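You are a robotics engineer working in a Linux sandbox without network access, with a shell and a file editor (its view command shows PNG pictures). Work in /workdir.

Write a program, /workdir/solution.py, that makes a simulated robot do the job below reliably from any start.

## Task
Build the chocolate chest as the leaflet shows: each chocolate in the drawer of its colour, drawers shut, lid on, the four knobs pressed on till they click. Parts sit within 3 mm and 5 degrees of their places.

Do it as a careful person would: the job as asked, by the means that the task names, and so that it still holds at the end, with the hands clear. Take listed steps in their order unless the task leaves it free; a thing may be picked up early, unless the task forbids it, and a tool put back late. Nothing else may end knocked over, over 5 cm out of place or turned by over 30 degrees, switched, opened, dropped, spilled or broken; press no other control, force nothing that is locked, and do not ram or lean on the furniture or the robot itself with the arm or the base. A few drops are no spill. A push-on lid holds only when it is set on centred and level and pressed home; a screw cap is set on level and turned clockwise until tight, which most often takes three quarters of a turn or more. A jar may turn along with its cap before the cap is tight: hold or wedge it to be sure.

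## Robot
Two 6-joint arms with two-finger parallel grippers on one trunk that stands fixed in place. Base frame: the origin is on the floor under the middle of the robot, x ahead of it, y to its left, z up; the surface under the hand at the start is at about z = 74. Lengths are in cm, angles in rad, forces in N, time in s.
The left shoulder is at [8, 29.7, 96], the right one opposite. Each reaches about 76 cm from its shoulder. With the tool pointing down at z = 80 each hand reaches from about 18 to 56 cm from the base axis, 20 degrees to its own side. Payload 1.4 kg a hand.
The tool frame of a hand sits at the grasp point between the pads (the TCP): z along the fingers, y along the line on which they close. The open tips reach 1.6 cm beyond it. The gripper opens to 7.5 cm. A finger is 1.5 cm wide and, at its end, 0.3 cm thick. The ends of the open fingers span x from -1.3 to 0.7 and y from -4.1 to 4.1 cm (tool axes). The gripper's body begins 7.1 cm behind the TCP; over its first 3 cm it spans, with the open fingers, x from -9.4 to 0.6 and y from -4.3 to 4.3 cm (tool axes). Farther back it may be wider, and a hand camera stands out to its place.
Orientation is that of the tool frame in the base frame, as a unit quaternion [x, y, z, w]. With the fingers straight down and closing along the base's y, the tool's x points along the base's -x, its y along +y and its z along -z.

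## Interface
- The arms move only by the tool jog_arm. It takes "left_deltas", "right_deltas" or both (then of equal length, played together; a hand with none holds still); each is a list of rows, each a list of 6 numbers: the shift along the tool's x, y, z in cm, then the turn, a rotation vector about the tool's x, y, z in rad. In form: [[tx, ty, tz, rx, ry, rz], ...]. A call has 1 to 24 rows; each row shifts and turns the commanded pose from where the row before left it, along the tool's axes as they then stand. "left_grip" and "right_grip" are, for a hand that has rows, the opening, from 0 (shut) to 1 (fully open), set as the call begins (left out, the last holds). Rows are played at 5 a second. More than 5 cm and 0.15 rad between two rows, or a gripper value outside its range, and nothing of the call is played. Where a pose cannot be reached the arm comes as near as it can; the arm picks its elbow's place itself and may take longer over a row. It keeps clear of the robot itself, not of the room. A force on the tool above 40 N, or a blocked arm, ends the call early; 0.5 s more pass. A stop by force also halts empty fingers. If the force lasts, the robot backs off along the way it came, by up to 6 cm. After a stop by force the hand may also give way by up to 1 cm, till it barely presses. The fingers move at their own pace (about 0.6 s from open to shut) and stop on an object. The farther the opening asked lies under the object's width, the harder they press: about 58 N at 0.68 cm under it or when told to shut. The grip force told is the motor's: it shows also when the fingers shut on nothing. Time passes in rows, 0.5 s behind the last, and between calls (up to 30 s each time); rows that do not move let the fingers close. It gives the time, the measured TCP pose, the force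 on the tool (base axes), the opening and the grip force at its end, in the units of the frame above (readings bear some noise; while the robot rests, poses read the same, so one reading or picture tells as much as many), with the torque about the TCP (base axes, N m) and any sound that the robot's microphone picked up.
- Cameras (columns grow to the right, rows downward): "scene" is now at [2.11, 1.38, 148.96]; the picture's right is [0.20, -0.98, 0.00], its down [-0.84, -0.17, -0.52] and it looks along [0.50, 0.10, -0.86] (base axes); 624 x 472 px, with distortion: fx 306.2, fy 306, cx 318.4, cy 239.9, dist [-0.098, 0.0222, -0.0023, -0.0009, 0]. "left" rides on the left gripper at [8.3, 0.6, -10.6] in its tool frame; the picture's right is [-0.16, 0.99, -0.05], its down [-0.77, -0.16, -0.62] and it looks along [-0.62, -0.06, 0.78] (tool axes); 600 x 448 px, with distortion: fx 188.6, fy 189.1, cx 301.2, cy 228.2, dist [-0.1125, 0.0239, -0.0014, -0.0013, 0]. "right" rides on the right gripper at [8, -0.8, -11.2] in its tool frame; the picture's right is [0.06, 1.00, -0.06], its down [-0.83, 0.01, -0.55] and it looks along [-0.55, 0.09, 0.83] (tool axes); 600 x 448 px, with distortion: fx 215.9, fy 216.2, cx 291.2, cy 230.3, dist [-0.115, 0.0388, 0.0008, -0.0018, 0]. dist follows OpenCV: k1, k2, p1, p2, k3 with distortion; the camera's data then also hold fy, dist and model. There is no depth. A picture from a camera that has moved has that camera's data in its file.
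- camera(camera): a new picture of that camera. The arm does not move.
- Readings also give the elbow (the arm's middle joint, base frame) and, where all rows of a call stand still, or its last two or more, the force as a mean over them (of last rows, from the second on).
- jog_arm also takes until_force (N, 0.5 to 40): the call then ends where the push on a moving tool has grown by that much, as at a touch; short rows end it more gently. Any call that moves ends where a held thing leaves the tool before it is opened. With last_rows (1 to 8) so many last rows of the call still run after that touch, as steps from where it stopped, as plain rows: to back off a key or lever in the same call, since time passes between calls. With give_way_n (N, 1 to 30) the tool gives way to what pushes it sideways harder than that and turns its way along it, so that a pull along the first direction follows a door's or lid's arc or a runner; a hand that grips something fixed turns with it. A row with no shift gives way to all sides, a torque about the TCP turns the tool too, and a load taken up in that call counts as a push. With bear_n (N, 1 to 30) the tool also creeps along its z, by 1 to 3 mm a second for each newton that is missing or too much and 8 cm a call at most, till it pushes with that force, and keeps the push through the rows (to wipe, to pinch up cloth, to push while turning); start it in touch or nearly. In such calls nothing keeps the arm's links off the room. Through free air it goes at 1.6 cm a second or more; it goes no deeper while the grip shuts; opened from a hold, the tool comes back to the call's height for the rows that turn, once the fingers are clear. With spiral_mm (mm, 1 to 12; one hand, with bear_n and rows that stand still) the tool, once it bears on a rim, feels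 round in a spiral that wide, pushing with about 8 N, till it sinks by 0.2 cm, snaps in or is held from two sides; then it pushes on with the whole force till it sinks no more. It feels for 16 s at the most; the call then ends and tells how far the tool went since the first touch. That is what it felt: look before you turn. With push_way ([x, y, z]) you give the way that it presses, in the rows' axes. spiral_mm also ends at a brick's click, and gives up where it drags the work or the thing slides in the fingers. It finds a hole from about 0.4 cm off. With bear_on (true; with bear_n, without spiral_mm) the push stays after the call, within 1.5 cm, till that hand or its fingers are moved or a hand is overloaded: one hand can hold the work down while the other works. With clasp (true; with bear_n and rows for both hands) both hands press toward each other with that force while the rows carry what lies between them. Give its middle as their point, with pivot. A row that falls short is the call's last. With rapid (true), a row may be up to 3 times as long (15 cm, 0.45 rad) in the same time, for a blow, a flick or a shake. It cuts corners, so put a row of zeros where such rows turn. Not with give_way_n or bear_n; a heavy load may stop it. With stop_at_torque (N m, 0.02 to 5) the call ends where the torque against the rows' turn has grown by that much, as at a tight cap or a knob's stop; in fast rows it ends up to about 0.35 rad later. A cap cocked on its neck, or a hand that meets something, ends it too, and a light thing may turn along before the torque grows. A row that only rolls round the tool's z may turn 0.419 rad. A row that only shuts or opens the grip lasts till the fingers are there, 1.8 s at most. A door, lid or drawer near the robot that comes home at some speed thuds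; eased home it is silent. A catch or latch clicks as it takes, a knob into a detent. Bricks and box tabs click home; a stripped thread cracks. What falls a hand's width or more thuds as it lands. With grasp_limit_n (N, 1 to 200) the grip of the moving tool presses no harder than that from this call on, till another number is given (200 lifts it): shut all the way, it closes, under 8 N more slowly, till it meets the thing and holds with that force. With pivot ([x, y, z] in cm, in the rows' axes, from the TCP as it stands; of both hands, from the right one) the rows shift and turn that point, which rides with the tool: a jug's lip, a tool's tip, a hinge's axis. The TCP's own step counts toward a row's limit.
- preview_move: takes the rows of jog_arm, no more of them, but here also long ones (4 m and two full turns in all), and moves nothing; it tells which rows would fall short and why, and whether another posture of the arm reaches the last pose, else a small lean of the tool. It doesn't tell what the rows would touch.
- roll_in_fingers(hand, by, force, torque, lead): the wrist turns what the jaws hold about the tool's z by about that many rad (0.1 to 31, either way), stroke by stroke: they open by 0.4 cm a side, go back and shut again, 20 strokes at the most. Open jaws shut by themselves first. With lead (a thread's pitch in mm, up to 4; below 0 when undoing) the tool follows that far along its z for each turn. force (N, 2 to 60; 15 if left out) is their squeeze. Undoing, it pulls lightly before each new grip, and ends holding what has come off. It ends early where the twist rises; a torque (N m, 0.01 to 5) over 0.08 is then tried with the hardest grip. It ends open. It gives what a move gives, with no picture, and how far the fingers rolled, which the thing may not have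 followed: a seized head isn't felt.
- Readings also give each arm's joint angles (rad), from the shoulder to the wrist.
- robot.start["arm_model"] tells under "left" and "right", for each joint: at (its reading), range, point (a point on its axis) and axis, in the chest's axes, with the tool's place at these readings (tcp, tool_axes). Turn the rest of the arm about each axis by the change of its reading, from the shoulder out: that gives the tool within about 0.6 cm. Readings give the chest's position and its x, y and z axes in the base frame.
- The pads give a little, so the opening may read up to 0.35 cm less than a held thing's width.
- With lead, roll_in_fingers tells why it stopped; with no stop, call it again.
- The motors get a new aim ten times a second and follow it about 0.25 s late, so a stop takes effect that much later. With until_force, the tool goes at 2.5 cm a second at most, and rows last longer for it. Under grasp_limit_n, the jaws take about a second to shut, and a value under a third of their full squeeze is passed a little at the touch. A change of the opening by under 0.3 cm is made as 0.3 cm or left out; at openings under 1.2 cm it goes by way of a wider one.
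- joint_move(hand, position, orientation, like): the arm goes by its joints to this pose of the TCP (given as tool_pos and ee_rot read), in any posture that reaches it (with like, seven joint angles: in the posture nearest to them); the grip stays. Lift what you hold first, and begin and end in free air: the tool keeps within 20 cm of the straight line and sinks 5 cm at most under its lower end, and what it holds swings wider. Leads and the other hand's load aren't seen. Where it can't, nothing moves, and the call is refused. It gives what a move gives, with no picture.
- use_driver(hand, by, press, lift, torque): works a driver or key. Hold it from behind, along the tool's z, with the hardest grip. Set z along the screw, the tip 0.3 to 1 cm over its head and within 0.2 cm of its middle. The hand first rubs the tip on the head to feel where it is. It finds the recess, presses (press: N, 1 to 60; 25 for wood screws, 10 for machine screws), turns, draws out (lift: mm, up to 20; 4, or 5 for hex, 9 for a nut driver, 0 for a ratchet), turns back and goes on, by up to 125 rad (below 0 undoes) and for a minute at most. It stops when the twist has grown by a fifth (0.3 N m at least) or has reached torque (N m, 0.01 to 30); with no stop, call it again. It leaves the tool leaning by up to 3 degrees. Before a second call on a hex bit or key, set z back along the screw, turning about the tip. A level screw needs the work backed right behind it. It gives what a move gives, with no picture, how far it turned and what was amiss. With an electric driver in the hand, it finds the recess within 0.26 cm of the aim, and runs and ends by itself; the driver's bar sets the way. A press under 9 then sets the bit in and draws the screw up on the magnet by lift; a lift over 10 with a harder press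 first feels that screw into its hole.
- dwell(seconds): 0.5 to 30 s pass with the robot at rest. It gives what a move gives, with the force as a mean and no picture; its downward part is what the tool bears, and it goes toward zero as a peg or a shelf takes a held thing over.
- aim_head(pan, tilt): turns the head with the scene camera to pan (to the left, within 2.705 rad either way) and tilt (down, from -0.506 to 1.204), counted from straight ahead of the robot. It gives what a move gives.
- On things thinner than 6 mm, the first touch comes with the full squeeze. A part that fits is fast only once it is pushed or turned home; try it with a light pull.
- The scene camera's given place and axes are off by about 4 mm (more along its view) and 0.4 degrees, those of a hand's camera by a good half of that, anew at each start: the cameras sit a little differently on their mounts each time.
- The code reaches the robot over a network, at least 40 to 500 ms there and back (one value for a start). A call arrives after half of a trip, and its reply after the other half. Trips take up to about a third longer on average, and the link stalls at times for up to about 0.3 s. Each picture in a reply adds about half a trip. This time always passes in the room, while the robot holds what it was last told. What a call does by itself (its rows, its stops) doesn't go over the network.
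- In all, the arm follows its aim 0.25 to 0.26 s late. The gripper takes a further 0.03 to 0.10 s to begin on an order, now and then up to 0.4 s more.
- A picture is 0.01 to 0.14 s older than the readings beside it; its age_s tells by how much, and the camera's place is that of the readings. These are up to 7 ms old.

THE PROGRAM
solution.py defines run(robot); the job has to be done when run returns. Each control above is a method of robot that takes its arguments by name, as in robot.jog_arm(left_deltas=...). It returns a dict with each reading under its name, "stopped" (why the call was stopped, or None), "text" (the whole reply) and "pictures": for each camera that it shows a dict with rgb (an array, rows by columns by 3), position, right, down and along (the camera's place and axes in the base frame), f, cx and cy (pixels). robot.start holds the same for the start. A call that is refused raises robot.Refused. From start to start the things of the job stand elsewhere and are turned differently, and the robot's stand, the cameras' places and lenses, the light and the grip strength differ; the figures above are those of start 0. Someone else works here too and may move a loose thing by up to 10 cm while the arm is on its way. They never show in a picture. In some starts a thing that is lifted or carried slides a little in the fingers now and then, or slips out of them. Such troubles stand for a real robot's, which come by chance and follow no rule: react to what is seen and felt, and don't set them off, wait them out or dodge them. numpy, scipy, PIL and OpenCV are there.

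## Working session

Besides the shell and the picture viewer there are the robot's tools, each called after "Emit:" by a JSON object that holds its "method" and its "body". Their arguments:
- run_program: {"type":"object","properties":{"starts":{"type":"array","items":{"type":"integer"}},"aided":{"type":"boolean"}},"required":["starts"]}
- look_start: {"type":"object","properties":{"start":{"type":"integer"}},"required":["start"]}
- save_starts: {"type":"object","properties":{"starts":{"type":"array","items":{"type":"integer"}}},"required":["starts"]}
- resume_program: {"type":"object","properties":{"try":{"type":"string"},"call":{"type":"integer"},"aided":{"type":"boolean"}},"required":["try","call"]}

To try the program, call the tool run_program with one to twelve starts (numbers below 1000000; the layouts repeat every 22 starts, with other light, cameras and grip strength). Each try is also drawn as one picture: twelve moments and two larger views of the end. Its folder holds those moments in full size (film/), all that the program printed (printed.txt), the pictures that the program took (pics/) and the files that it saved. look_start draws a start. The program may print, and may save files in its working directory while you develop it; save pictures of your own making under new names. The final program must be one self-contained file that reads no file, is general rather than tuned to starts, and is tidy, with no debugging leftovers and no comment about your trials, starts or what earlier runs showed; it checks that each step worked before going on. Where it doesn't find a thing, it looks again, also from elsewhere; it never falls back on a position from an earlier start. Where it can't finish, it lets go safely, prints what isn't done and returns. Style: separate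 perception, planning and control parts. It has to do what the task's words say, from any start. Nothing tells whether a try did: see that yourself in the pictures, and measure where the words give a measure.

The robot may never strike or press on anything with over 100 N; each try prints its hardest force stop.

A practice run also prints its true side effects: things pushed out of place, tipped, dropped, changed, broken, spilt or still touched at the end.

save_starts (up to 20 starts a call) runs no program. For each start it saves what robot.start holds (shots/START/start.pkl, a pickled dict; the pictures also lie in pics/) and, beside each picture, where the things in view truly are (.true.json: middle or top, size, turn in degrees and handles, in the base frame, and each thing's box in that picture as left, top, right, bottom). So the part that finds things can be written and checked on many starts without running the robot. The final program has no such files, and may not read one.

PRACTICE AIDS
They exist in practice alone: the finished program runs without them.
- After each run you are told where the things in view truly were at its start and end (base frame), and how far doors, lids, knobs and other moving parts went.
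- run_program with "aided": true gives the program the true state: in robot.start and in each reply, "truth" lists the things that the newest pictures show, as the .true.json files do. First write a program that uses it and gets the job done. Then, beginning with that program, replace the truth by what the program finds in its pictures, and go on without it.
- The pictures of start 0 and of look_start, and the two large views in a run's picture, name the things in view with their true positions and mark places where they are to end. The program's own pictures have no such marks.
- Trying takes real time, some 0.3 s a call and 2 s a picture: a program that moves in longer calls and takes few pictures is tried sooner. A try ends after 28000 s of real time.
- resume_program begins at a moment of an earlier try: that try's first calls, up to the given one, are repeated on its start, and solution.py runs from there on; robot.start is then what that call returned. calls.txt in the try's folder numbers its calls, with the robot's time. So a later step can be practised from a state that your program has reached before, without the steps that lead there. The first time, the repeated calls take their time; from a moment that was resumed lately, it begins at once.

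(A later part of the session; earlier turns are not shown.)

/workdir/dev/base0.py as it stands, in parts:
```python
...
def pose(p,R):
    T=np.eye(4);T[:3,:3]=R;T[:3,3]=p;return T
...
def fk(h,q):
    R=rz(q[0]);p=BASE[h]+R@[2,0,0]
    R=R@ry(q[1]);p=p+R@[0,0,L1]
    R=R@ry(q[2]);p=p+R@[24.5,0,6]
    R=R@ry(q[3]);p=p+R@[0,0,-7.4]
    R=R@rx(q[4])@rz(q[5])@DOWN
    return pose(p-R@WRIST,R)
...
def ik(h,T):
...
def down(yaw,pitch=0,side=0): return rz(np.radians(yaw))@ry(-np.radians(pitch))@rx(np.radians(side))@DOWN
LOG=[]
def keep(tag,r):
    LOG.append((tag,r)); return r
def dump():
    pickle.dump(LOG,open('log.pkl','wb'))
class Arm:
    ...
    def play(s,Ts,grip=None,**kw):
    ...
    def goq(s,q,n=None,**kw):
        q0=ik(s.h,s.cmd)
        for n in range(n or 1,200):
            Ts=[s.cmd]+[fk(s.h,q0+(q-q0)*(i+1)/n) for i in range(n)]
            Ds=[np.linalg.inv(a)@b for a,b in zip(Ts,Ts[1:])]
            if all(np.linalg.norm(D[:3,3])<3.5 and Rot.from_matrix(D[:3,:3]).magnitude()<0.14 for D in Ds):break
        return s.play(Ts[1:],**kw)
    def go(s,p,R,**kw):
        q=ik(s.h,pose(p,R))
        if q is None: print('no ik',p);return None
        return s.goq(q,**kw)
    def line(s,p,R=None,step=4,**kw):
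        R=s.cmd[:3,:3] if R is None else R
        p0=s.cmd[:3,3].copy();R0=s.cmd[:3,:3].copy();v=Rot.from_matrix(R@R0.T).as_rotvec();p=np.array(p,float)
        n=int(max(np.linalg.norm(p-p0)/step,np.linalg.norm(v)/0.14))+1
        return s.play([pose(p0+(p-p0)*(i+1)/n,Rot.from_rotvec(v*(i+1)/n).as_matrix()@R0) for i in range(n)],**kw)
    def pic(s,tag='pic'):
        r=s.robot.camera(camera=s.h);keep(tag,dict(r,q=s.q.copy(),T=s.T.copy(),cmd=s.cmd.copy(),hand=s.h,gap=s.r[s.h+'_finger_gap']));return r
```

```bash
cd /workdir; cat > dev/e5.py <<'E'
def run(robot):
    keep('start',robot.start)
    A={h:Arm(robot,h) for h in ('left','right')};L,R=A['left'],A['right']
    park={'left':ik('left',pose([20,48,97],down(50,5))),'right':ik('right',pose([20,-48,97],down(-50,5)))}
    for h in A:A[h].goq(park[h])
    r=keep('scene',robot.camera(camera='scene'));z0=min(t['foot_top_z'][0] for t in r['truth'] if 'carcass' in t['name'])
    L.go((36,18,95),down(-15,15));L.go((42,17,z0+13),down(-15,8))
    q0=ik('left',L.cmd);rng=np.random.default_rng(1);F=np.array([5,12,6,6,7,5])/1000
    def note(m,qt):
        L.pic();LOG[-1][1].update(mode=m,qt=qt.copy())
    for i in range(60):
        m='ABCE'[i%4];qt=q0+rng.normal(size=6)*0.005;d=qt-L.q;qc=ik('left',L.cmd)
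        if m=='A':L.play([fk('left',qt+F*np.sign(d))])
        if m=='B':L.play([fk('left',qt+F*a*(-1)**k) for k,a in enumerate(np.linspace(2.0,0,11))])
        if m=='C':L.play([fk('left',L.q+d*u+F*np.sign(d)) for u in np.linspace(0,1,6)])
        if m=='E':L.play([fk('left',qt+F*a*(-1)**k) for k,a in enumerate([1.6,1.4,1.2,1.0,0.8,0.6,0]) for _ in (0,1)])
        note(m,qt)
    T0=fk('left',q0)
    for m,n in (('D',2),('F',6),('G',16)):
      for i in range(7):
        T=T0.copy();T[:3,3]+=rng.normal(size=3)*0.15;U=T.copy();U[2,3]+=1.5
        qt=ik('left',T);qu=ik('left',U);s=np.sign(qt-qu)
        L.play([fk('left',qu-F*s)]*2+[fk('left',qu+(qt-qu)*u+F*s) for u in np.linspace(0,1,n+1)]);note(m,qt)
    for p,Rr in (((32,-25),down(0,0)),((40,-18),down(40,40))):
        R.go((*p,z0+12),Rr,grip=0);R.line((*p,z0+3))
        for k in range(14):
            R.line((*p,z0+2.5-0.5*k));R.play([R.cmd]*3)
            print(k,R.T[:3,3]-R.cmd[:3,3],((ik('right',R.cmd)-R.q)*1000).round(),R.r['right_mean force'],R.r['right_ft_torque'])
            if np.linalg.norm(R.r['right_mean force'])>28 or R.r['stopped']:break
        R.line((*p,z0+12))
    dump()
E
cat dev/base0.py dev/e5.py > solution.py
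```

```text
(no output)
```

Emit:
{"method": "run_program", "body": {"starts": [143,121], "aided": true}}

```text
start 143: the program ran to its end; ended at 268 s after 209 calls; force stops 0; side effects: none; picture: runs/009_start143/film.png
truly, at the start (base frame, cm): chest carcass middle [39.1, 16.7, 79.4], turned -106.0 degrees; gold divider middle [62.3, 39.9, 77.2], turned -5.0 degrees; white shelf insert middle [44.6, 44.3, 76.7], turned -111.0 degrees; gold bow lid middle [54.8, -27.4, 76.4], turned -129.0 degrees; blue paper drawer middle [57.3, 31.9, 76.4], turned 102.0 degrees; blue foil chocolate middle [36.0, -5.8, 75.9], turned 46.0 degrees; green paper drawer middle [54.6, 19.3, 76.4], turned 92.0 degrees; green foil chocolate middle [44.4, -5.9, 75.9], turned 88.0 degrees; purple paper drawer middle [64.9, 17.9, 76.4], turned -110.0 degrees; purple foil chocolate middle [61.5, -1.2, 75.9], turned 45.0 degrees; red paper drawer middle [42.2, 29.6, 76.4], turned -92.0 degrees; red foil chocolate middle [51.2, 12.1, 75.9], turned 105.0 degrees; gold drawer knob middle [56.0, -6.9, 75.7], turned -114.0 degrees; gold drawer knob middle [48.5, 7.8, 75.7], turned -151.0 degrees; gold drawer knob middle [49.1, -6.9, 75.7], turned -47.0 degrees; gold drawer knob middle [65.9, -11.7, 75.7], turned -130.0 degrees
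truly, at the end (base frame, cm): chest carcass middle [39.1, 16.7, 79.4], turned -106.0 degrees; gold divider middle [62.3, 39.9, 77.2], turned -5.0 degrees; white shelf insert middle [44.6, 44.3, 76.7], turned -111.0 degrees; gold bow lid middle [54.8, -27.4, 76.4], turned -129.0 degrees; blue paper drawer middle [57.3, 31.9, 76.4], turned 102.0 degrees; blue foil chocolate middle [36.0, -5.8, 75.9], turned 46.0 degrees; green paper drawer middle [54.6, 19.3, 76.4], turned 92.0 degrees; green foil chocolate middle [44.4, -5.9, 75.9], turned 88.0 degrees; purple paper drawer middle [64.9, 17.9, 76.4], turned -110.0 degrees; purple foil chocolate middle [61.5, -1.2, 75.9], turned 45.0 degrees; red paper drawer middle [42.2, 29.6, 76.4], turned -92.0 degrees; red foil chocolate middle [51.2, 12.1, 75.9], turned 105.0 degrees; gold drawer knob middle [56.0, -6.9, 75.7], turned -114.0 degrees; gold drawer knob middle [48.5, 7.8, 75.7], turned -151.0 degrees; gold drawer knob middle [49.1, -6.9, 75.7], turned -47.0 degrees; gold drawer knob middle [65.9, -11.7, 75.7], turned -130.0 degrees
0 [0.22 0.06 0.39] [ 4. 13.  3. -6. -9. -4.] [0.21, -0.17, 0.35] [0.01, -0.01, 0.0]
1 [0.19 0.04 0.37] [ 4. 14.  2. -6. -9. -4.] [0.13, -0.13, 0.47] [0.02, 0.0, 0.03]
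2 [0.19 0.05 0.37] [ 4. 13.  1. -4. -9. -4.] [0.0, -0.2, 0.45] [-0.01, 0.03, 0.04]
3 [0.22 0.05 0.54] [  4.  17.   4. -12.  -7.  -4.] [0.35, -0.39, 6.76] [0.01, 0.04, 0.0]
4 [0.22 0.06 1.02] [  4.  33.   7. -30.  -7.  -4.] [-1.02, -0.29, 6.9] [0.0, 0.03, -0.02]
5 [0.22 0.06 1.49] [  4.  47.   9. -48.  -7.  -4.] [-0.6, -0.38, 11.45] [-0.03, 0.1, 0.03]
6 [0.22 0.06 1.94] [  4.  63.  11. -66.  -7.  -4.] [-0.95, -0.95, 17.53] [-0.01, 0.07, 0.01]
7 [0.23 0.06 2.42] [  2.  73.  21. -92.  -7.  -4.] [-0.95, -1.38, 21.14] [0.01, 0.11, 0.01]
8 [0.24 0.06 2.89] [   2.   87.   24. -112.   -7.   -4.] [-0.9, -1.66, 26.02] [0.02, 0.11, -0.01]
9 [0.24 0.07 3.38] [   2.   99.   30. -135.   -7.   -4.] [-0.96, -1.65, 29.55] [-0.03, 0.15, 0.01]
0 [ 0.18 -0.22  0.36] [  6.  12.   3. -14.   6.   3.] [0.33, -0.37, 0.62] [-0.02, 0.0, -0.01]
1 [ 0.23 -0.21  0.35] [  6.  12.   5. -16.   6.   3.] [-0.18, -0.1, 0.38] [-0.02, -0.01, -0.02]
2 [ 0.2 -0.2  0.3] [  6.  10.   6. -16.   4.   3.] [0.31, -0.09, 0.75] [0.0, 0.01, -0.01]
3 [ 0.27 -0.2   0.42] [  6.  14.   7. -16.   4.   3.] [0.12, -0.05, 0.72] [-0.01, -0.03, -0.01]
4 [ 0.31 -0.19  0.86] [  6.  32.   6. -33.   4.   3.] [-3.74, -3.21, 8.01] [0.0, 0.01, 0.0]
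5 [ 0.3  -0.16  1.32] [  4.  52.   3. -48.   6.   3.] [-8.28, -5.21, 16.23] [-0.02, 0.08, 0.01]
6 [ 0.31 -0.16  1.78] [  9.  72.   2. -62.  -4.   3.] [-12.8, -8.29, 24.65] [-0.03, 0.14, 0.0]

start 121: the program ran to its end; ended at 311 s after 209 calls; force stops 0; side effects: none; picture: runs/009_start121/film.png
truly, at the start (base frame, cm): chest carcass middle [39.2, 16.7, 79.4], turned -106.0 degrees; gold divider middle [62.3, 39.9, 77.2], turned -5.0 degrees; white shelf insert middle [44.6, 44.2, 76.7], turned -111.0 degrees; gold bow lid middle [54.8, -27.4, 76.4], turned -129.0 degrees; blue paper drawer middle [57.4, 31.9, 76.4], turned 102.0 degrees; blue foil chocolate middle [36.0, -5.8, 75.9], turned 46.0 degrees; green paper drawer middle [54.6, 19.3, 76.4], turned 92.0 degrees; green foil chocolate middle [44.4, -5.9, 75.9], turned 88.0 degrees; purple paper drawer middle [64.9, 17.9, 76.4], turned -110.0 degrees; purple foil chocolate middle [61.5, -1.2, 75.9], turned 45.0 degrees; red paper drawer middle [42.2, 29.6, 76.4], turned -92.0 degrees; red foil chocolate middle [51.2, 12.0, 75.9], turned 105.0 degrees; gold drawer knob middle [56.0, -7.0, 75.7], turned -114.0 degrees; gold drawer knob middle [48.5, 7.8, 75.7], turned -152.0 degrees; gold drawer knob middle [49.1, -6.9, 75.7], turned -47.0 degrees; gold drawer knob middle [65.9, -11.7, 75.7], turned -130.0 degrees
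truly, at the end (base frame, cm): chest carcass middle [39.2, 16.7, 79.4], turned -106.0 degrees; gold divider middle [62.3, 39.9, 77.2], turned -5.0 degrees; white shelf insert middle [44.6, 44.2, 76.7], turned -111.0 degrees; gold bow lid middle [54.8, -27.4, 76.4], turned -129.0 degrees; blue paper drawer middle [57.4, 31.9, 76.4], turned 102.0 degrees; blue foil chocolate middle [36.0, -5.8, 75.9], turned 46.0 degrees; green paper drawer middle [54.6, 19.3, 76.4], turned 92.0 degrees; green foil chocolate middle [44.4, -5.9, 75.9], turned 88.0 degrees; purple paper drawer middle [64.9, 17.9, 76.4], turned -110.0 degrees; purple foil chocolate middle [61.5, -1.2, 75.9], turned 45.0 degrees; red paper drawer middle [42.2, 29.6, 76.4], turned -92.0 degrees; red foil chocolate middle [51.2, 12.0, 75.9], turned 105.0 degrees; gold drawer knob middle [56.0, -7.0, 75.7], turned -114.0 degrees; gold drawer knob middle [48.5, 7.8, 75.7], turned -152.0 degrees; gold drawer knob middle [49.1, -6.9, 75.7], turned -47.0 degrees; gold drawer knob middle [65.9, -11.7, 75.7], turned -130.0 degrees
0 [ 0.12 -0.04  0.32] [ 6. 11.  1. -6. -9. -8.] [0.24, -0.19, 0.65] [0.01, -0.01, 0.01]
1 [ 0.21 -0.02  0.29] [ 6.  8.  4. -6. -9. -8.] [-0.05, -0.12, 0.71] [0.02, -0.01, 0.01]
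2 [ 0.27 -0.02  0.37] [  6.  10.   8. -11.  -9.  -8.] [0.05, -0.1, 0.63] [0.02, 0.02, 0.06]
3 [ 0.27 -0.02  0.53] [  6.  13.  11. -17.  -9.  -8.] [0.09, -0.6, 6.69] [-0.02, 0.01, 0.04]
4 [ 0.27 -0.01  1.  ] [  6.  28.  14. -35.  -9.  -8.] [-0.81, -0.72, 6.85] [0.0, 0.05, -0.01]
5 [ 0.27 -0.01  1.48] [  6.  44.  16. -54.  -9.  -8.] [-0.79, -0.77, 11.92] [-0.05, 0.03, 0.01]
6 [ 0.29 -0.01  1.93] [  6.  58.  18. -71.  -9.  -8.] [-0.61, -0.65, 16.54] [-0.03, 0.12, 0.0]
7 [0.3  0.01 2.41] [  6.  70.  25. -96.  -9.  -8.] [-0.39, -0.68, 22.09] [-0.07, 0.14, 0.03]
8 [0.3  0.02 2.89] [   6.   84.   29. -115.   -9.   -8.] [-0.75, -1.35, 25.72] [-0.04, 0.12, 0.03]
9 [0.29 0.   3.36] [   6.   94.   37. -142.   -9.   -6.] [-0.62, -1.41, 30.72] [0.0, 0.14, 0.04]
0 [ 0.17 -0.07  0.2 ] [  1.   7.   5. -10.   6.   8.] [0.07, 0.15, 0.64] [-0.01, 0.02, 0.0]
1 [ 0.22 -0.09  0.22] [  2.   5.   7. -12.   4.   5.] [-0.09, 0.1, 0.55] [0.01, 0.01, -0.02]
2 [ 0.27 -0.11  0.27] [  4.   8.   9. -15.   6.   5.] [0.16, 0.24, 0.3] [-0.04, 0.02, -0.03]
3 [ 0.26 -0.08  0.42] [  2.  12.   7. -14.   6.   6.] [-0.55, -0.8, 2.16] [-0.02, 0.02, -0.03]
4 [ 0.25 -0.05  0.87] [  2.  32.   4. -30.   6.   6.] [-4.89, -3.26, 9.68] [-0.02, 0.05, 0.0]
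5 [ 0.23 -0.02  1.33] [  6.  50.  -2. -34.  -6.   6.] [-7.95, -4.31, 14.8] [-0.01, 0.06, 0.0]
6 [ 0.24 -0.03  1.78] [ 11.  70.  -2. -53. -15.   6.] [-13.31, -7.89, 24.02] [-0.07, 0.08, 0.04]
```

```bash
cd /workdir && ls -la . src dev tools && cat src/a_geometry.py
```

```text
.:
total 48
drwxr-xr-x 10 agent agent 4096 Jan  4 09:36 .
drwxr-xr-x 22 root  root  4096 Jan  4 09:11 ..
drwxr-xr-x  2 agent agent 4096 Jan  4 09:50 dev
drwxr-xr-x  2 agent agent 4096 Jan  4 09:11 pics
drwxr-xr-x 14 agent agent 4096 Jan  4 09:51 runs
drwxr-xr-x 50 agent agent 4096 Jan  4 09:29 shots
-rw-r--r--  1 agent agent 5817 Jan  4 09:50 solution.py
drwxr-xr-x  2 agent agent 4096 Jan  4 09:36 src
drwxr-xr-x  3 agent agent 4096 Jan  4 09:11 start0
drwxr-xr-x  2 agent agent 4096 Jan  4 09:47 tmp
drwxr-xr-x  2 agent agent 4096 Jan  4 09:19 tools

dev:
total 72
drwxr-xr-x  2 agent agent 4096 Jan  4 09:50 .
drwxr-xr-x 10 agent agent 4096 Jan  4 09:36 ..
-rw-r--r--  1 agent agent 2522 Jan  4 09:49 armerr.py
-rw-r--r--  1 agent agent 4664 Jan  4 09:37 ba.py
-rw-r--r--  1 agent agent 3944 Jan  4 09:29 base0.py
-rw-r--r--  1 agent agent 2513 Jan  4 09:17 e1.py
-rw-r--r--  1 agent agent 1171 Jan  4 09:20 e2.py
-rw-r--r--  1 agent agent 2156 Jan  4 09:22 e3.py
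-rw-r--r--  1 agent agent 2806 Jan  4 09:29 e4.py
-rw-r--r--  1 agent agent 1873 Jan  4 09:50 e5.py
-rw-r--r--  1 agent agent 4120 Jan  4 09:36 fitlib.py
-rw-r--r--  1 agent agent 1224 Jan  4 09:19 kin0.py
-rw-r--r--  1 agent agent 1382 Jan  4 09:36 lib.py
-rw-r--r--  1 agent agent 2825 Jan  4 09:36 pmodels.py
-rw-r--r--  1 agent agent  594 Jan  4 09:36 t1.py
-rw-r--r--  1 agent agent  470 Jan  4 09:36 t2.py

src:
total 32
drwxr-xr-x  2 agent agent  4096 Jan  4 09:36 .
drwxr-xr-x 10 agent agent  4096 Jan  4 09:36 ..
-rw-r--r--  1 agent agent  5958 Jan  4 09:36 a_geometry.py
-rw-r--r--  1 agent agent  3684 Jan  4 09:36 b_solids.py
-rw-r--r--  1 agent agent 10580 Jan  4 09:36 d_picture.py

tools:
total 20
drwxr-xr-x  2 agent agent 4096 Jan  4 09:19 .
drwxr-xr-x 10 agent agent 4096 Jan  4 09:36 ..
-rw-r--r--  1 agent agent  233 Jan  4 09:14 crop.py
-rw-r--r--  1 agent agent  951 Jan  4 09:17 lay.py
-rw-r--r--  1 agent agent  788 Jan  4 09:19 mont.py
"""Build the chocolate chest with two soft arms.

The file has five parts: geometry, models, perception, planning and control, followed by
the job itself. Lengths are in cm, angles in rad, poses are 4 x 4 matrices.
"""
import itertools
import math
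from types import SimpleNamespace

import cv2
import numpy as np
from scipy.spatial import ConvexHull

cv2.setNumThreads(1)

# =============================================================================
# Geometry and arm kinematics
# =============================================================================

X, Y, Z = np.eye(3)
rad = math.radians
norm = np.linalg.norm


def rot_x(a):
    c, s = math.cos(a), math.sin(a)
    return np.array([[1, 0, 0], [0, c, -s], [0, s, c]])


def rot_y(a):
    c, s = math.cos(a), math.sin(a)
    return np.array([[c, 0, s], [0, 1, 0], [-s, 0, c]])


def rot_z(a):
    c, s = math.cos(a), math.sin(a)
    return np.array([[c, -s, 0], [s, c, 0], [0, 0, 1]])


def skew(v):
    return np.array([[0, -v[2], v[1]], [v[2], 0, -v[0]], [-v[1], v[0], 0]])


def rot_exp(v):
    angle = norm(v)
    if angle < 1e-9:
        return np.eye(3) + skew(v)
    k = skew(np.asarray(v) / angle)
    return np.eye(3) + math.sin(angle) * k + (1 - math.cos(angle)) * k @ k


def rot_log(R):
    v = np.array([R[2, 1] - R[1, 2], R[0, 2] - R[2, 0], R[1, 0] - R[0, 1]]) / 2
    sin, cos = norm(v), (np.trace(R) - 1) / 2
    if sin < 1e-6:
        return v if cos > 0 else cv2.Rodrigues(np.ascontiguousarray(R))[0].ravel()
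    return v * math.atan2(sin, cos) / sin


def pose(p=(0, 0, 0), R=None):
    T = np.eye(4)
    T[:3, 3] = p
    if R is not None:
        T[:3, :3] = R
    return T


def inv(T):
    return pose(-T[:3, 3] @ T[:3, :3], T[:3, :3].T)


def apply(T, points):
    return np.asarray(points) @ T[:3, :3].T + T[:3, 3]


def shifted(T, offset):
    return pose(T[:3, 3] + offset, T[:3, :3])


def twist(d):
    """The pose that shifts by d[:3] and turns by the rotation vector d[3:]."""
    return pose(d[:3], rot_exp(d[3:]))


def untwist(T):
    return np.concatenate([T[:3, 3], rot_log(T[:3, :3])])


def adjoint(T):
    """Carries a small twist from the frame T into the frame that T is given in."""
    A = np.zeros((6, 6))
    A[:3, :3] = A[3:, 3:] = T[:3, :3]
    A[:3, 3:] = skew(T[:3, 3]) @ T[:3, :3]
    return A


def separation(A, B):
    """Distance and angle between two poses."""
    d = untwist(inv(A) @ B)
    return norm(d[:3]), norm(d[3:])


def straight(A, B, step, turn=0.12):
    """Poses on the straight way from A (left out) to B."""
    d = untwist(inv(A) @ B)
    count = int(max(norm(d[:3]) / step, norm(d[3:]) / turn)) + 1
    return [A @ twist(d * (i + 1) / count) for i in range(count)]


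def yaw_of(T):
    return math.atan2(T[1, 0], T[0, 0])


def tilt_of(T):
    return math.acos(min(1.0, max(-1.0, T[2, 2])))


def wrap(angle, period=2 * math.pi):
    return (angle + period / 2) % period - period / 2


def unit(v):
    return v / np.maximum(norm(v, axis=-1, keepdims=True), 1e-12)


HANDS = ("left", "right")
ARM_BASE = {"left": np.array([6.0, 30.0, 96.0]), "right": np.array([6.0, -30.0, 96.0])}
TOOL_DOWN = np.diag([-1.0, 1.0, -1.0])
WRIST_IN_TOOL = np.array([-4.4, 0.0, -16.63])
SHOULDER_OFFSET, UPPER_ARM, FOREARM, WRIST_DROP = 2.0, 26.4, np.array([24.5, 0.0, 6.0]), 7.4
JOINT_LOW = np.array([-2.5, -1.536, -1.536, -3.106, -1.536, -2.059])
JOINT_HIGH = np.array([2.5, 2.059, 1.483, -0.035, 1.536, 2.059])


def other(hand):
    return HANDS[1 - HANDS.index(hand)]


def joints_from_reading(hand, angles):
    """The six joint angles, counted alike for both arms."""
    sign = -1 if hand == "left" else 1
    quarter = math.pi / 2
    return np.array([sign * angles[0], angles[1], angles[3] - quarter, angles[4] - quarter,
                     sign * (quarter - angles[5]), -sign * angles[6]])


def chain(hand, q):
    """The tool pose, and a point and the axis of each joint."""
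    R0 = rot_z(q[0])
    shoulder = ARM_BASE[hand] + R0[:, 0] * SHOULDER_OFFSET
    elbow = shoulder + R0 @ rot_y(q[1])[:, 2] * UPPER_ARM
    knuckle = elbow + R0 @ rot_y(q[1] + q[2]) @ FOREARM
    R3 = R0 @ rot_y(q[1] + q[2] + q[3])
    wrist = knuckle - R3[:, 2] * WRIST_DROP
    R = R3 @ rot_x(q[4]) @ rot_z(q[5]) @ TOOL_DOWN
    points = np.array([ARM_BASE[hand], shoulder, elbow, knuckle, wrist, wrist])
    axes = np.array([Z, R0[:, 1], R0[:, 1], R0[:, 1], R3[:, 0], -R[:, 2]])
    return pose(wrist - R @ WRIST_IN_TOOL, R), points, axes


def forward(hand, q):
    return chain(hand, q)[0]


def jacobian(hand, q):
    """Shift and turn of the TCP (base axes) for a turn of each joint."""
    T, points, axes = chain(hand, q)
    return np.vstack([np.cross(axes, T[:3, 3] - points).T, axes.T])


def inverse(hand, T, margin=0.0):
    """Joint angles for a tool pose, or None if they are not `margin` inside their ranges."""
    w = T[:3, 3] + T[:3, :3] @ WRIST_IN_TOOL - ARM_BASE[hand]
    q0 = math.atan2(w[1], w[0])
    M = rot_z(-q0) @ T[:3, :3] @ TOOL_DOWN
    pitch = math.atan2(M[0, 2], M[2, 2])
    x = math.hypot(w[0], w[1]) - SHOULDER_OFFSET + WRIST_DROP * math.sin(pitch)
    z = w[2] + WRIST_DROP * math.cos(pitch)
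    fore = math.hypot(FOREARM[0], FOREARM[2])
    cos = (x * x + z * z - UPPER_ARM ** 2 - fore ** 2) / (2 * UPPER_ARM * fore)
    if abs(cos) > 1:
        return None
    bend = math.acos(cos)
    q1 = math.atan2(x, z) - math.atan2(fore * math.sin(bend), UPPER_ARM + fore * cos)
    q2 = bend - math.pi / 2 + math.atan2(FOREARM[2], FOREARM[0])
    q = np.array([q0, q1, q2, pitch - q1 - q2, math.asin(min(1.0, max(-1.0, -M[1, 2]))),
                  math.atan2(M[1, 0], M[1, 1])])
    return q if joint_room(q) > margin else None


def joint_room(q):
    return min((q - JOINT_LOW).min(), (JOINT_HIGH - q).min())


def tool_axes(heading, pitch=0.0, roll=0.0):
    """Fingers down, camera looking toward `heading`; `pitch` swings the fingers ahead."""
    return rot_z(heading) @ rot_x(roll) @ rot_y(-pitch) @ TOOL_DOWN
```

```bash
cd /workdir && cat src/b_solids.py src/d_picture.py
```

```text
# =============================================================================
# Models: every thing is a set of coloured convex solids
# =============================================================================

COLOURS = ("table", "white", "pink", "gold", "red", "green", "blue", "purple", "wood", "black",
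           "brown", "unknown")
COLOUR = {name: i for i, name in enumerate(COLOURS)}
FLAVOURS = ("red", "green", "blue", "purple")
MAX_PLANES = 14


def solid(colour, corners, planes, edges=(), is_round=False, traced=True):
    padding = np.tile([0.0, 0.0, 0.0, -1e3], (MAX_PLANES - len(planes), 1))
    return SimpleNamespace(colour=COLOUR[colour], corners=corners, edges=edges, is_round=is_round,
                           planes=np.vstack([planes, padding]), traced=traced)


def box(colour, xs, ys, zs, traced=True):
    spans = np.sort(np.array([xs, ys, zs], float), axis=1)
    corners = np.array(list(itertools.product(*spans)))
    planes = np.vstack([np.c_[-np.eye(3), spans[:, 0]], np.c_[np.eye(3), -spans[:, 1]]])
    edges = [(i, i | bit) for bit in (4, 2, 1) for i in range(8) if not i & bit]
    return solid(colour, corners, planes, edges, traced=traced)


def turned(colour, profile, frame=np.eye(4), traced=True):
    """A convex body of revolution about the frame's z; `profile` lists (radius, height)."""
    angles = np.arange(32) * math.pi / 16
    circle = np.c_[np.cos(angles), np.sin(angles), 0 * angles]
    corners = np.vstack([circle * r + Z * h for r, h in profile])
    normals = np.vstack([circle[::4], unit(circle[2::8] + Z), Z, -Z]) @ frame[:3, :3].T
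    corners = apply(frame, corners)
    planes = np.c_[normals, -(corners @ normals.T).max(axis=0)]
    return solid(colour, corners, planes, is_round=True, traced=traced)


def hull(colour, corners, traced=False):
    corners = np.array(corners, float)
    shell = ConvexHull(corners)
    faces = np.unique(shell.equations.round(5), axis=0)
    on_face = abs(corners @ faces[:, :3].T + faces[:, 3]) < 1e-3
    edges = [(i, j) for i, j in itertools.combinations(range(len(corners)), 2)
             if (on_face[i] & on_face[j]).sum() > 1]
    return solid(colour, corners, faces, edges, traced=traced)


class Shape:
    """Solids packed into arrays, with points strewn along their edges."""

    def __init__(self, solids, step=0.35):
        self.solids = solids
        self.planes = np.array([s.planes for s in solids])
        self.colours = np.array([s.colour for s in solids])
        self.traced = np.array([s.traced for s in solids])
        self.is_round = np.array([s.is_round for s in solids])
        self.boxes = np.array([list(itertools.product(*zip(s.corners.min(0), s.corners.max(0))))
                               for s in solids])
        self.low, self.high = self.boxes.min(axis=(0, 1)), self.boxes.max(axis=(0, 1))
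        self.middle, self.radius = (self.low + self.high) / 2, norm(self.high - self.low) / 2
        rows = []
        for index, s in enumerate(solids):
            for i, j in s.edges:
                span = s.corners[j] - s.corners[i]
                count = int(norm(span) / step)
                rows += [[*(s.corners[i] + span * (k + 0.5) / count), *unit(span), index]
                         for k in range(count)]
        rows = np.array(rows).reshape(-1, 7)
        self.points, self.tangents, self.owner = rows[:, :3], rows[:, 3:6], rows[:, 6].astype(int)
        self.skin = np.vstack([self.points] + [s.corners[::1 + s.is_round] for s in solids])


def moved_planes(planes, T, scale=1.0):
    normals = planes[..., :3] @ T[:3, :3].T
    return np.concatenate([normals, (planes[..., 3] * scale - normals @ T[:3, 3])[..., None]], -1)


# =============================================================================
# Perception 1: pictures, colours and edges
# =============================================================================

BORDER = 30
NEAR = 1.0


class Lens:
    """A camera's pictures as an ideal pinhole would take them."""

    def __init__(self, shot):
        height, width = shot["rgb"].shape[:2]
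        self.f = shot["f"]
        self.centre = np.array([shot["cx"], shot["cy"]]) + BORDER
        self.size = (width + 2 * BORDER, height + 2 * BORDER)
        real = np.array([[self.f, 0, shot["cx"]], [0, shot.get("fy", self.f), shot["cy"]], [0, 0, 1]])
        ideal = np.array([[self.f, 0, self.centre[0]], [0, self.f, self.centre[1]], [0, 0, 1]])
        self.maps = cv2.initUndistortRectifyMap(real, np.array(shot.get("dist", [0.0] * 5)), None,
                                                ideal, self.size, cv2.CV_32FC1)
        self.valid = ((self.maps[0] > 3) & (self.maps[0] < width - 4)
                      & (self.maps[1] > 3) & (self.maps[1] < height - 4))
        self.gain = np.ones(3, np.float32)

    def develop(self, rgb):
        flat = cv2.remap(np.asarray(rgb, np.float32), *self.maps, cv2.INTER_LINEAR,
                         borderMode=cv2.BORDER_REPLICATE)
        return flat * self.gain

    def project(self, points):
        return points[..., :2] / np.maximum(points[..., 2:], 1e-3) * self.f + self.centre

    def rays(self, pixels):
        flat = (np.asarray(pixels, float) - self.centre) / self.f
        return np.concatenate([flat, np.ones_like(flat[..., :1])], axis=-1)

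    def sees(self, points):
        return (points[..., 2] > NEAR) & lookup(self.valid, self.project(points))


def lookup(image, pixels):
    column = np.clip(pixels[..., 0] + 0.5, 0, image.shape[1] - 1).astype(int)
    row = np.clip(pixels[..., 1] + 0.5, 0, image.shape[0] - 1).astype(int)
    return image[row, column]


def sample(image, pixels):
    return cv2.remap(image, pixels.astype(np.float32), None, cv2.INTER_LINEAR,
                     borderMode=cv2.BORDER_REPLICATE)


def ramp(x, zero, one):
    return np.clip((x - zero) / (one - zero), 0, 1)


# Hue and its half-width in degrees, then where the saturation fades in and out.
PALETTE = {
    "table": (130, 45, 0.07, 0.14, 0.34, 0.46),
    "white": (0, 400, -1.0, 0.0, 0.10, 0.20),
    "pink": (325, 22, 0.10, 0.20, 0.50, 0.62),
    "gold": (45, 16, 0.35, 0.52, 2.0, 3.0),
    "red": (355, 16, 0.45, 0.60, 2.0, 3.0),
    "green": (135, 30, 0.30, 0.43, 2.0, 3.0),
    "blue": (210, 20, 0.25, 0.40, 2.0, 3.0),
    "purple": (272, 22, 0.22, 0.36, 2.0, 3.0),
    "wood": (33, 18, 0.12, 0.22, 0.48, 0.60),
    "black": (0, 400, -1.0, 0.0, 0.22, 0.36),
    "brown": (10, 400, -1.0, 0.0, 2.0, 3.0),
    "unknown": (0, 400, -1.0, 0.0, 2.0, 3.0),
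}
PALETTE_ROWS = np.array([PALETTE[name] for name in COLOURS], np.float32)


def to_hsv(rgb):
    return cv2.cvtColor(np.asarray(rgb, np.float32), cv2.COLOR_RGB2HSV)


def likeness(hsv, colour):
    """How well pixels fit a colour (an index, or an array of them), from 0 to 1."""
    hue, width, s0, s1, s2, s3 = np.moveaxis(PALETTE_ROWS[colour], -1, 0)
    h, s, v = np.moveaxis(hsv, -1, 0)
    off = 180 - abs(abs(h - hue) - 180)
    fit = ramp(off, width + 12, width) * ramp(s, s0, s1) * ramp(s, s3, s2)
    dark = (colour == COLOUR["black"]) | (colour == COLOUR["brown"])
    floor = np.where(colour == COLOUR["white"], np.float32(45), np.float32(8))
    return fit * np.where(dark, ramp(v, 110, 75), ramp(v, floor, floor * 1.6))


class Stage:
    """Bodies as one camera has them before it. `placed` lists (shape, pose, scale)."""

    def __init__(self, lens, placed, up):
        self.lens, self.placed, self.up = lens, placed, up
        self.planes = np.vstack([moved_planes(s.planes, T, k) for s, T, k in placed]).astype("f4")
        self.colours = np.concatenate([s.colours for s, _, _ in placed] + [[COLOUR["table"]]])
        counts = [len(s.solids) for s, _, _ in placed]
        self.first = np.cumsum([0] + counts)
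        self.body = np.append(np.repeat(np.arange(len(placed)), counts), -1)
        corners = np.vstack([apply(T, s.boxes * k) for s, T, k in placed])
        pixels = lens.project(corners)
        self.low, self.high = pixels.min(axis=1) - 1, pixels.max(axis=1) + 1
        self.low[corners[..., 2].max(axis=1) < NEAR] = 1e9

    def cast(self, pixels, skip=None):
        """Depth, solid (-1 for none) and surface normal of what each pixel shows."""
        u, v = pixels[:, :1], pixels[:, 1:]
        ray, piece = np.nonzero((u > self.low[:, 0]) & (u < self.high[:, 0])
                                & (v > self.low[:, 1]) & (v < self.high[:, 1]))
        planes = self.planes[piece]
        slope = np.einsum("npk,nk->np", planes[..., :3], self.lens.rays(pixels).astype("f4")[ray])
        slope[abs(slope) < 1e-7] = 1e-7
        reach = -planes[..., 3] / slope
        entries = np.where(slope < 0, reach, -1e9)
        face = entries.argmax(axis=1)
        entry = entries[np.arange(len(face)), face]
        hit = (entry < np.where(slope > 0, reach, 1e9).min(axis=1)) & (entry > 0)
        if skip is not None:
            hit &= piece != skip[ray]
        order = np.nonzero(hit)[0][np.argsort(-entry[hit])]
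        depth, shown = np.full(len(pixels), 1e3), np.full(len(pixels), -1)
        normal = np.tile(self.up, (len(pixels), 1))
        depth[ray[order]], shown[ray[order]] = entry[order], piece[order]
        normal[ray[order]] = planes[order, face[order], :3]
        return depth, shown, normal

    def edge_points(self, index, spacing):
        """Points on a body's edges and round outlines, with their normals in the picture."""
        shape, T, scale = self.placed[index]
        keep = shape.traced[shape.owner]
        points = apply(T, shape.points[keep] * scale)
        run = (self.lens.project(points + 0.35 * shape.tangents[keep] @ T[:3, :3].T)
               - self.lens.project(points))
        owner = shape.owner[keep]
        for k in np.nonzero(shape.is_round & shape.traced)[0]:
            corners = apply(T, shape.solids[k].corners * scale)
            if corners[:, 2].min() < NEAR:
                continue
            rim = corners[cv2.convexHull(self.lens.project(corners).astype("f4"),
                                         returnPoints=False)[:, 0]]
            ahead = np.roll(rim, -1, axis=0)
            for share in (0.25, 0.75):
                points = np.vstack([points, rim + share * (ahead - rim)])
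                run = np.vstack([run, (self.lens.project(ahead) - self.lens.project(rim)) / 2])
                owner = np.append(owner, np.full(len(rim), k))
        seen = self.lens.sees(points)
        travelled = np.cumsum(np.minimum(norm(run, axis=1), spacing) * seen) / spacing
        keep = np.diff(np.floor(travelled + 0.5), prepend=0) > 0
        run = unit(run[keep])
        return points[keep], np.c_[run[:, 1], -run[:, 0]], owner[keep]

    def outline(self, index, spacing=3.0):
        """The visible edge points of a body, with what is to be seen on either side."""
        shape = self.placed[index][0]
        points, normals, owner = self.edge_points(index, spacing)
        pixels, own = self.lens.project(points), owner + self.first[index]
        is_round = shape.is_round[owner]
        steps = np.array([-3.5, -1.7, -0.25, 0.25, 1.7, 3.5])
        probes = pixels + steps[:, None, None] * normals
        depth, shown, facing = (a.reshape(6, len(points), *a.shape[1:]) for a in self.cast(
            probes.reshape(-1, 2), np.tile(np.where(is_round, own, -1), 6)))
        visible = self.cast(pixels, np.where(is_round, own, -1))[0] > points[:, 2] - 0.04
        shown[:3, is_round] = own[is_round]
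        colours = self.colours[shown]
        same = colours[2] == colours[3]
        brighter = (facing[3] - facing[2]) @ self.up
        foreign = (colours == COLOUR["black"]) & (self.body[shown] != index)
        hidden = (foreign | (colours == COLOUR["unknown"])).any(axis=0)
        keep = (visible & ~hidden & (shown[2:4] == own).any(axis=0)
                & (~same | (abs(brighter) > 0.5) & ~is_round))
        keep &= same | (colours[1] != colours[4]) | (abs(brighter) > 0.5)
        return SimpleNamespace(points=points[keep], pixels=pixels[keep], normals=normals[keep],
                               before=colours[1][keep], after=colours[4][keep], owner=owner[keep],
                               polarity=(np.sign(brighter) * same)[keep])


def match_edges(image, outline, reach):
    """For each outline point: how far along its normal the edge lies, and how sure that is."""
    count = len(outline.pixels)
    steps = np.arange(-2 * reach - 4, 2 * reach + 5) / 2
    line = outline.pixels[:, None] + steps[:, None] * outline.normals[:, None]
    along = (outline.normals[:, ::-1] * [1.2, -1.2])[:, None]
    profile = (sample(image, line - along) + sample(image, line) + sample(image, line + along)) / 3
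    change = profile[:, 4:-2] - profile[:, 2:-4]
    strength = norm(change, axis=2)
    left, middle, right = strength[:, :-2], strength[:, 1:-1], strength[:, 2:]
    hsv = to_hsv(profile)
    before = likeness(hsv, outline.before[:, None])
    after = likeness(hsv, outline.after[:, None])
    fades = np.where(outline.before[:, None] == COLOUR["table"], 0, before[:, :-8] - before[:, 8:])
    grows = np.where(outline.after[:, None] == COLOUR["table"], 0, after[:, 8:] - after[:, :-8])
    fit = np.where((outline.before == outline.after)[:, None],
                   np.maximum(before[:, :-8], after[:, 8:]), np.maximum(fades, grows))
    agrees = change[:, 1:-1].sum(axis=2) * outline.polarity[:, None] >= 0
    contrast = middle / (hsv[:, 4:-4, 2] + 30)
    quality = (ramp(fit, 0.05, 0.6) * ramp(contrast, 0.02, 0.10) * agrees
               * (middle >= left) * (middle > right))
    offsets = steps[4:-4]
    best = (quality * np.sqrt(middle) * np.exp(-(offsets / reach) ** 2)).argmax(axis=1)
    pick = np.arange(count), best
    bend = np.minimum(left[pick] - 2 * middle[pick] + right[pick], -1e-6)
    return offsets[best] + np.clip((left[pick] - right[pick]) / bend, -1, 1) / 4, quality[pick]


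def pixel_jacobian(lens, points, origin):
    """How pixels move with a twist in the camera's frame, and with growth about `origin`."""
    x, y, z = points.T
    zero = np.zeros_like(z)
    shift = lens.f * np.stack([np.c_[1 / z, zero, -x / z ** 2], np.c_[zero, 1 / z, -y / z ** 2]], 1)
    turn = np.cross(points[:, None], shift)
    return np.concatenate([shift, turn, shift @ (points - origin)[:, :, None]], axis=2)
```

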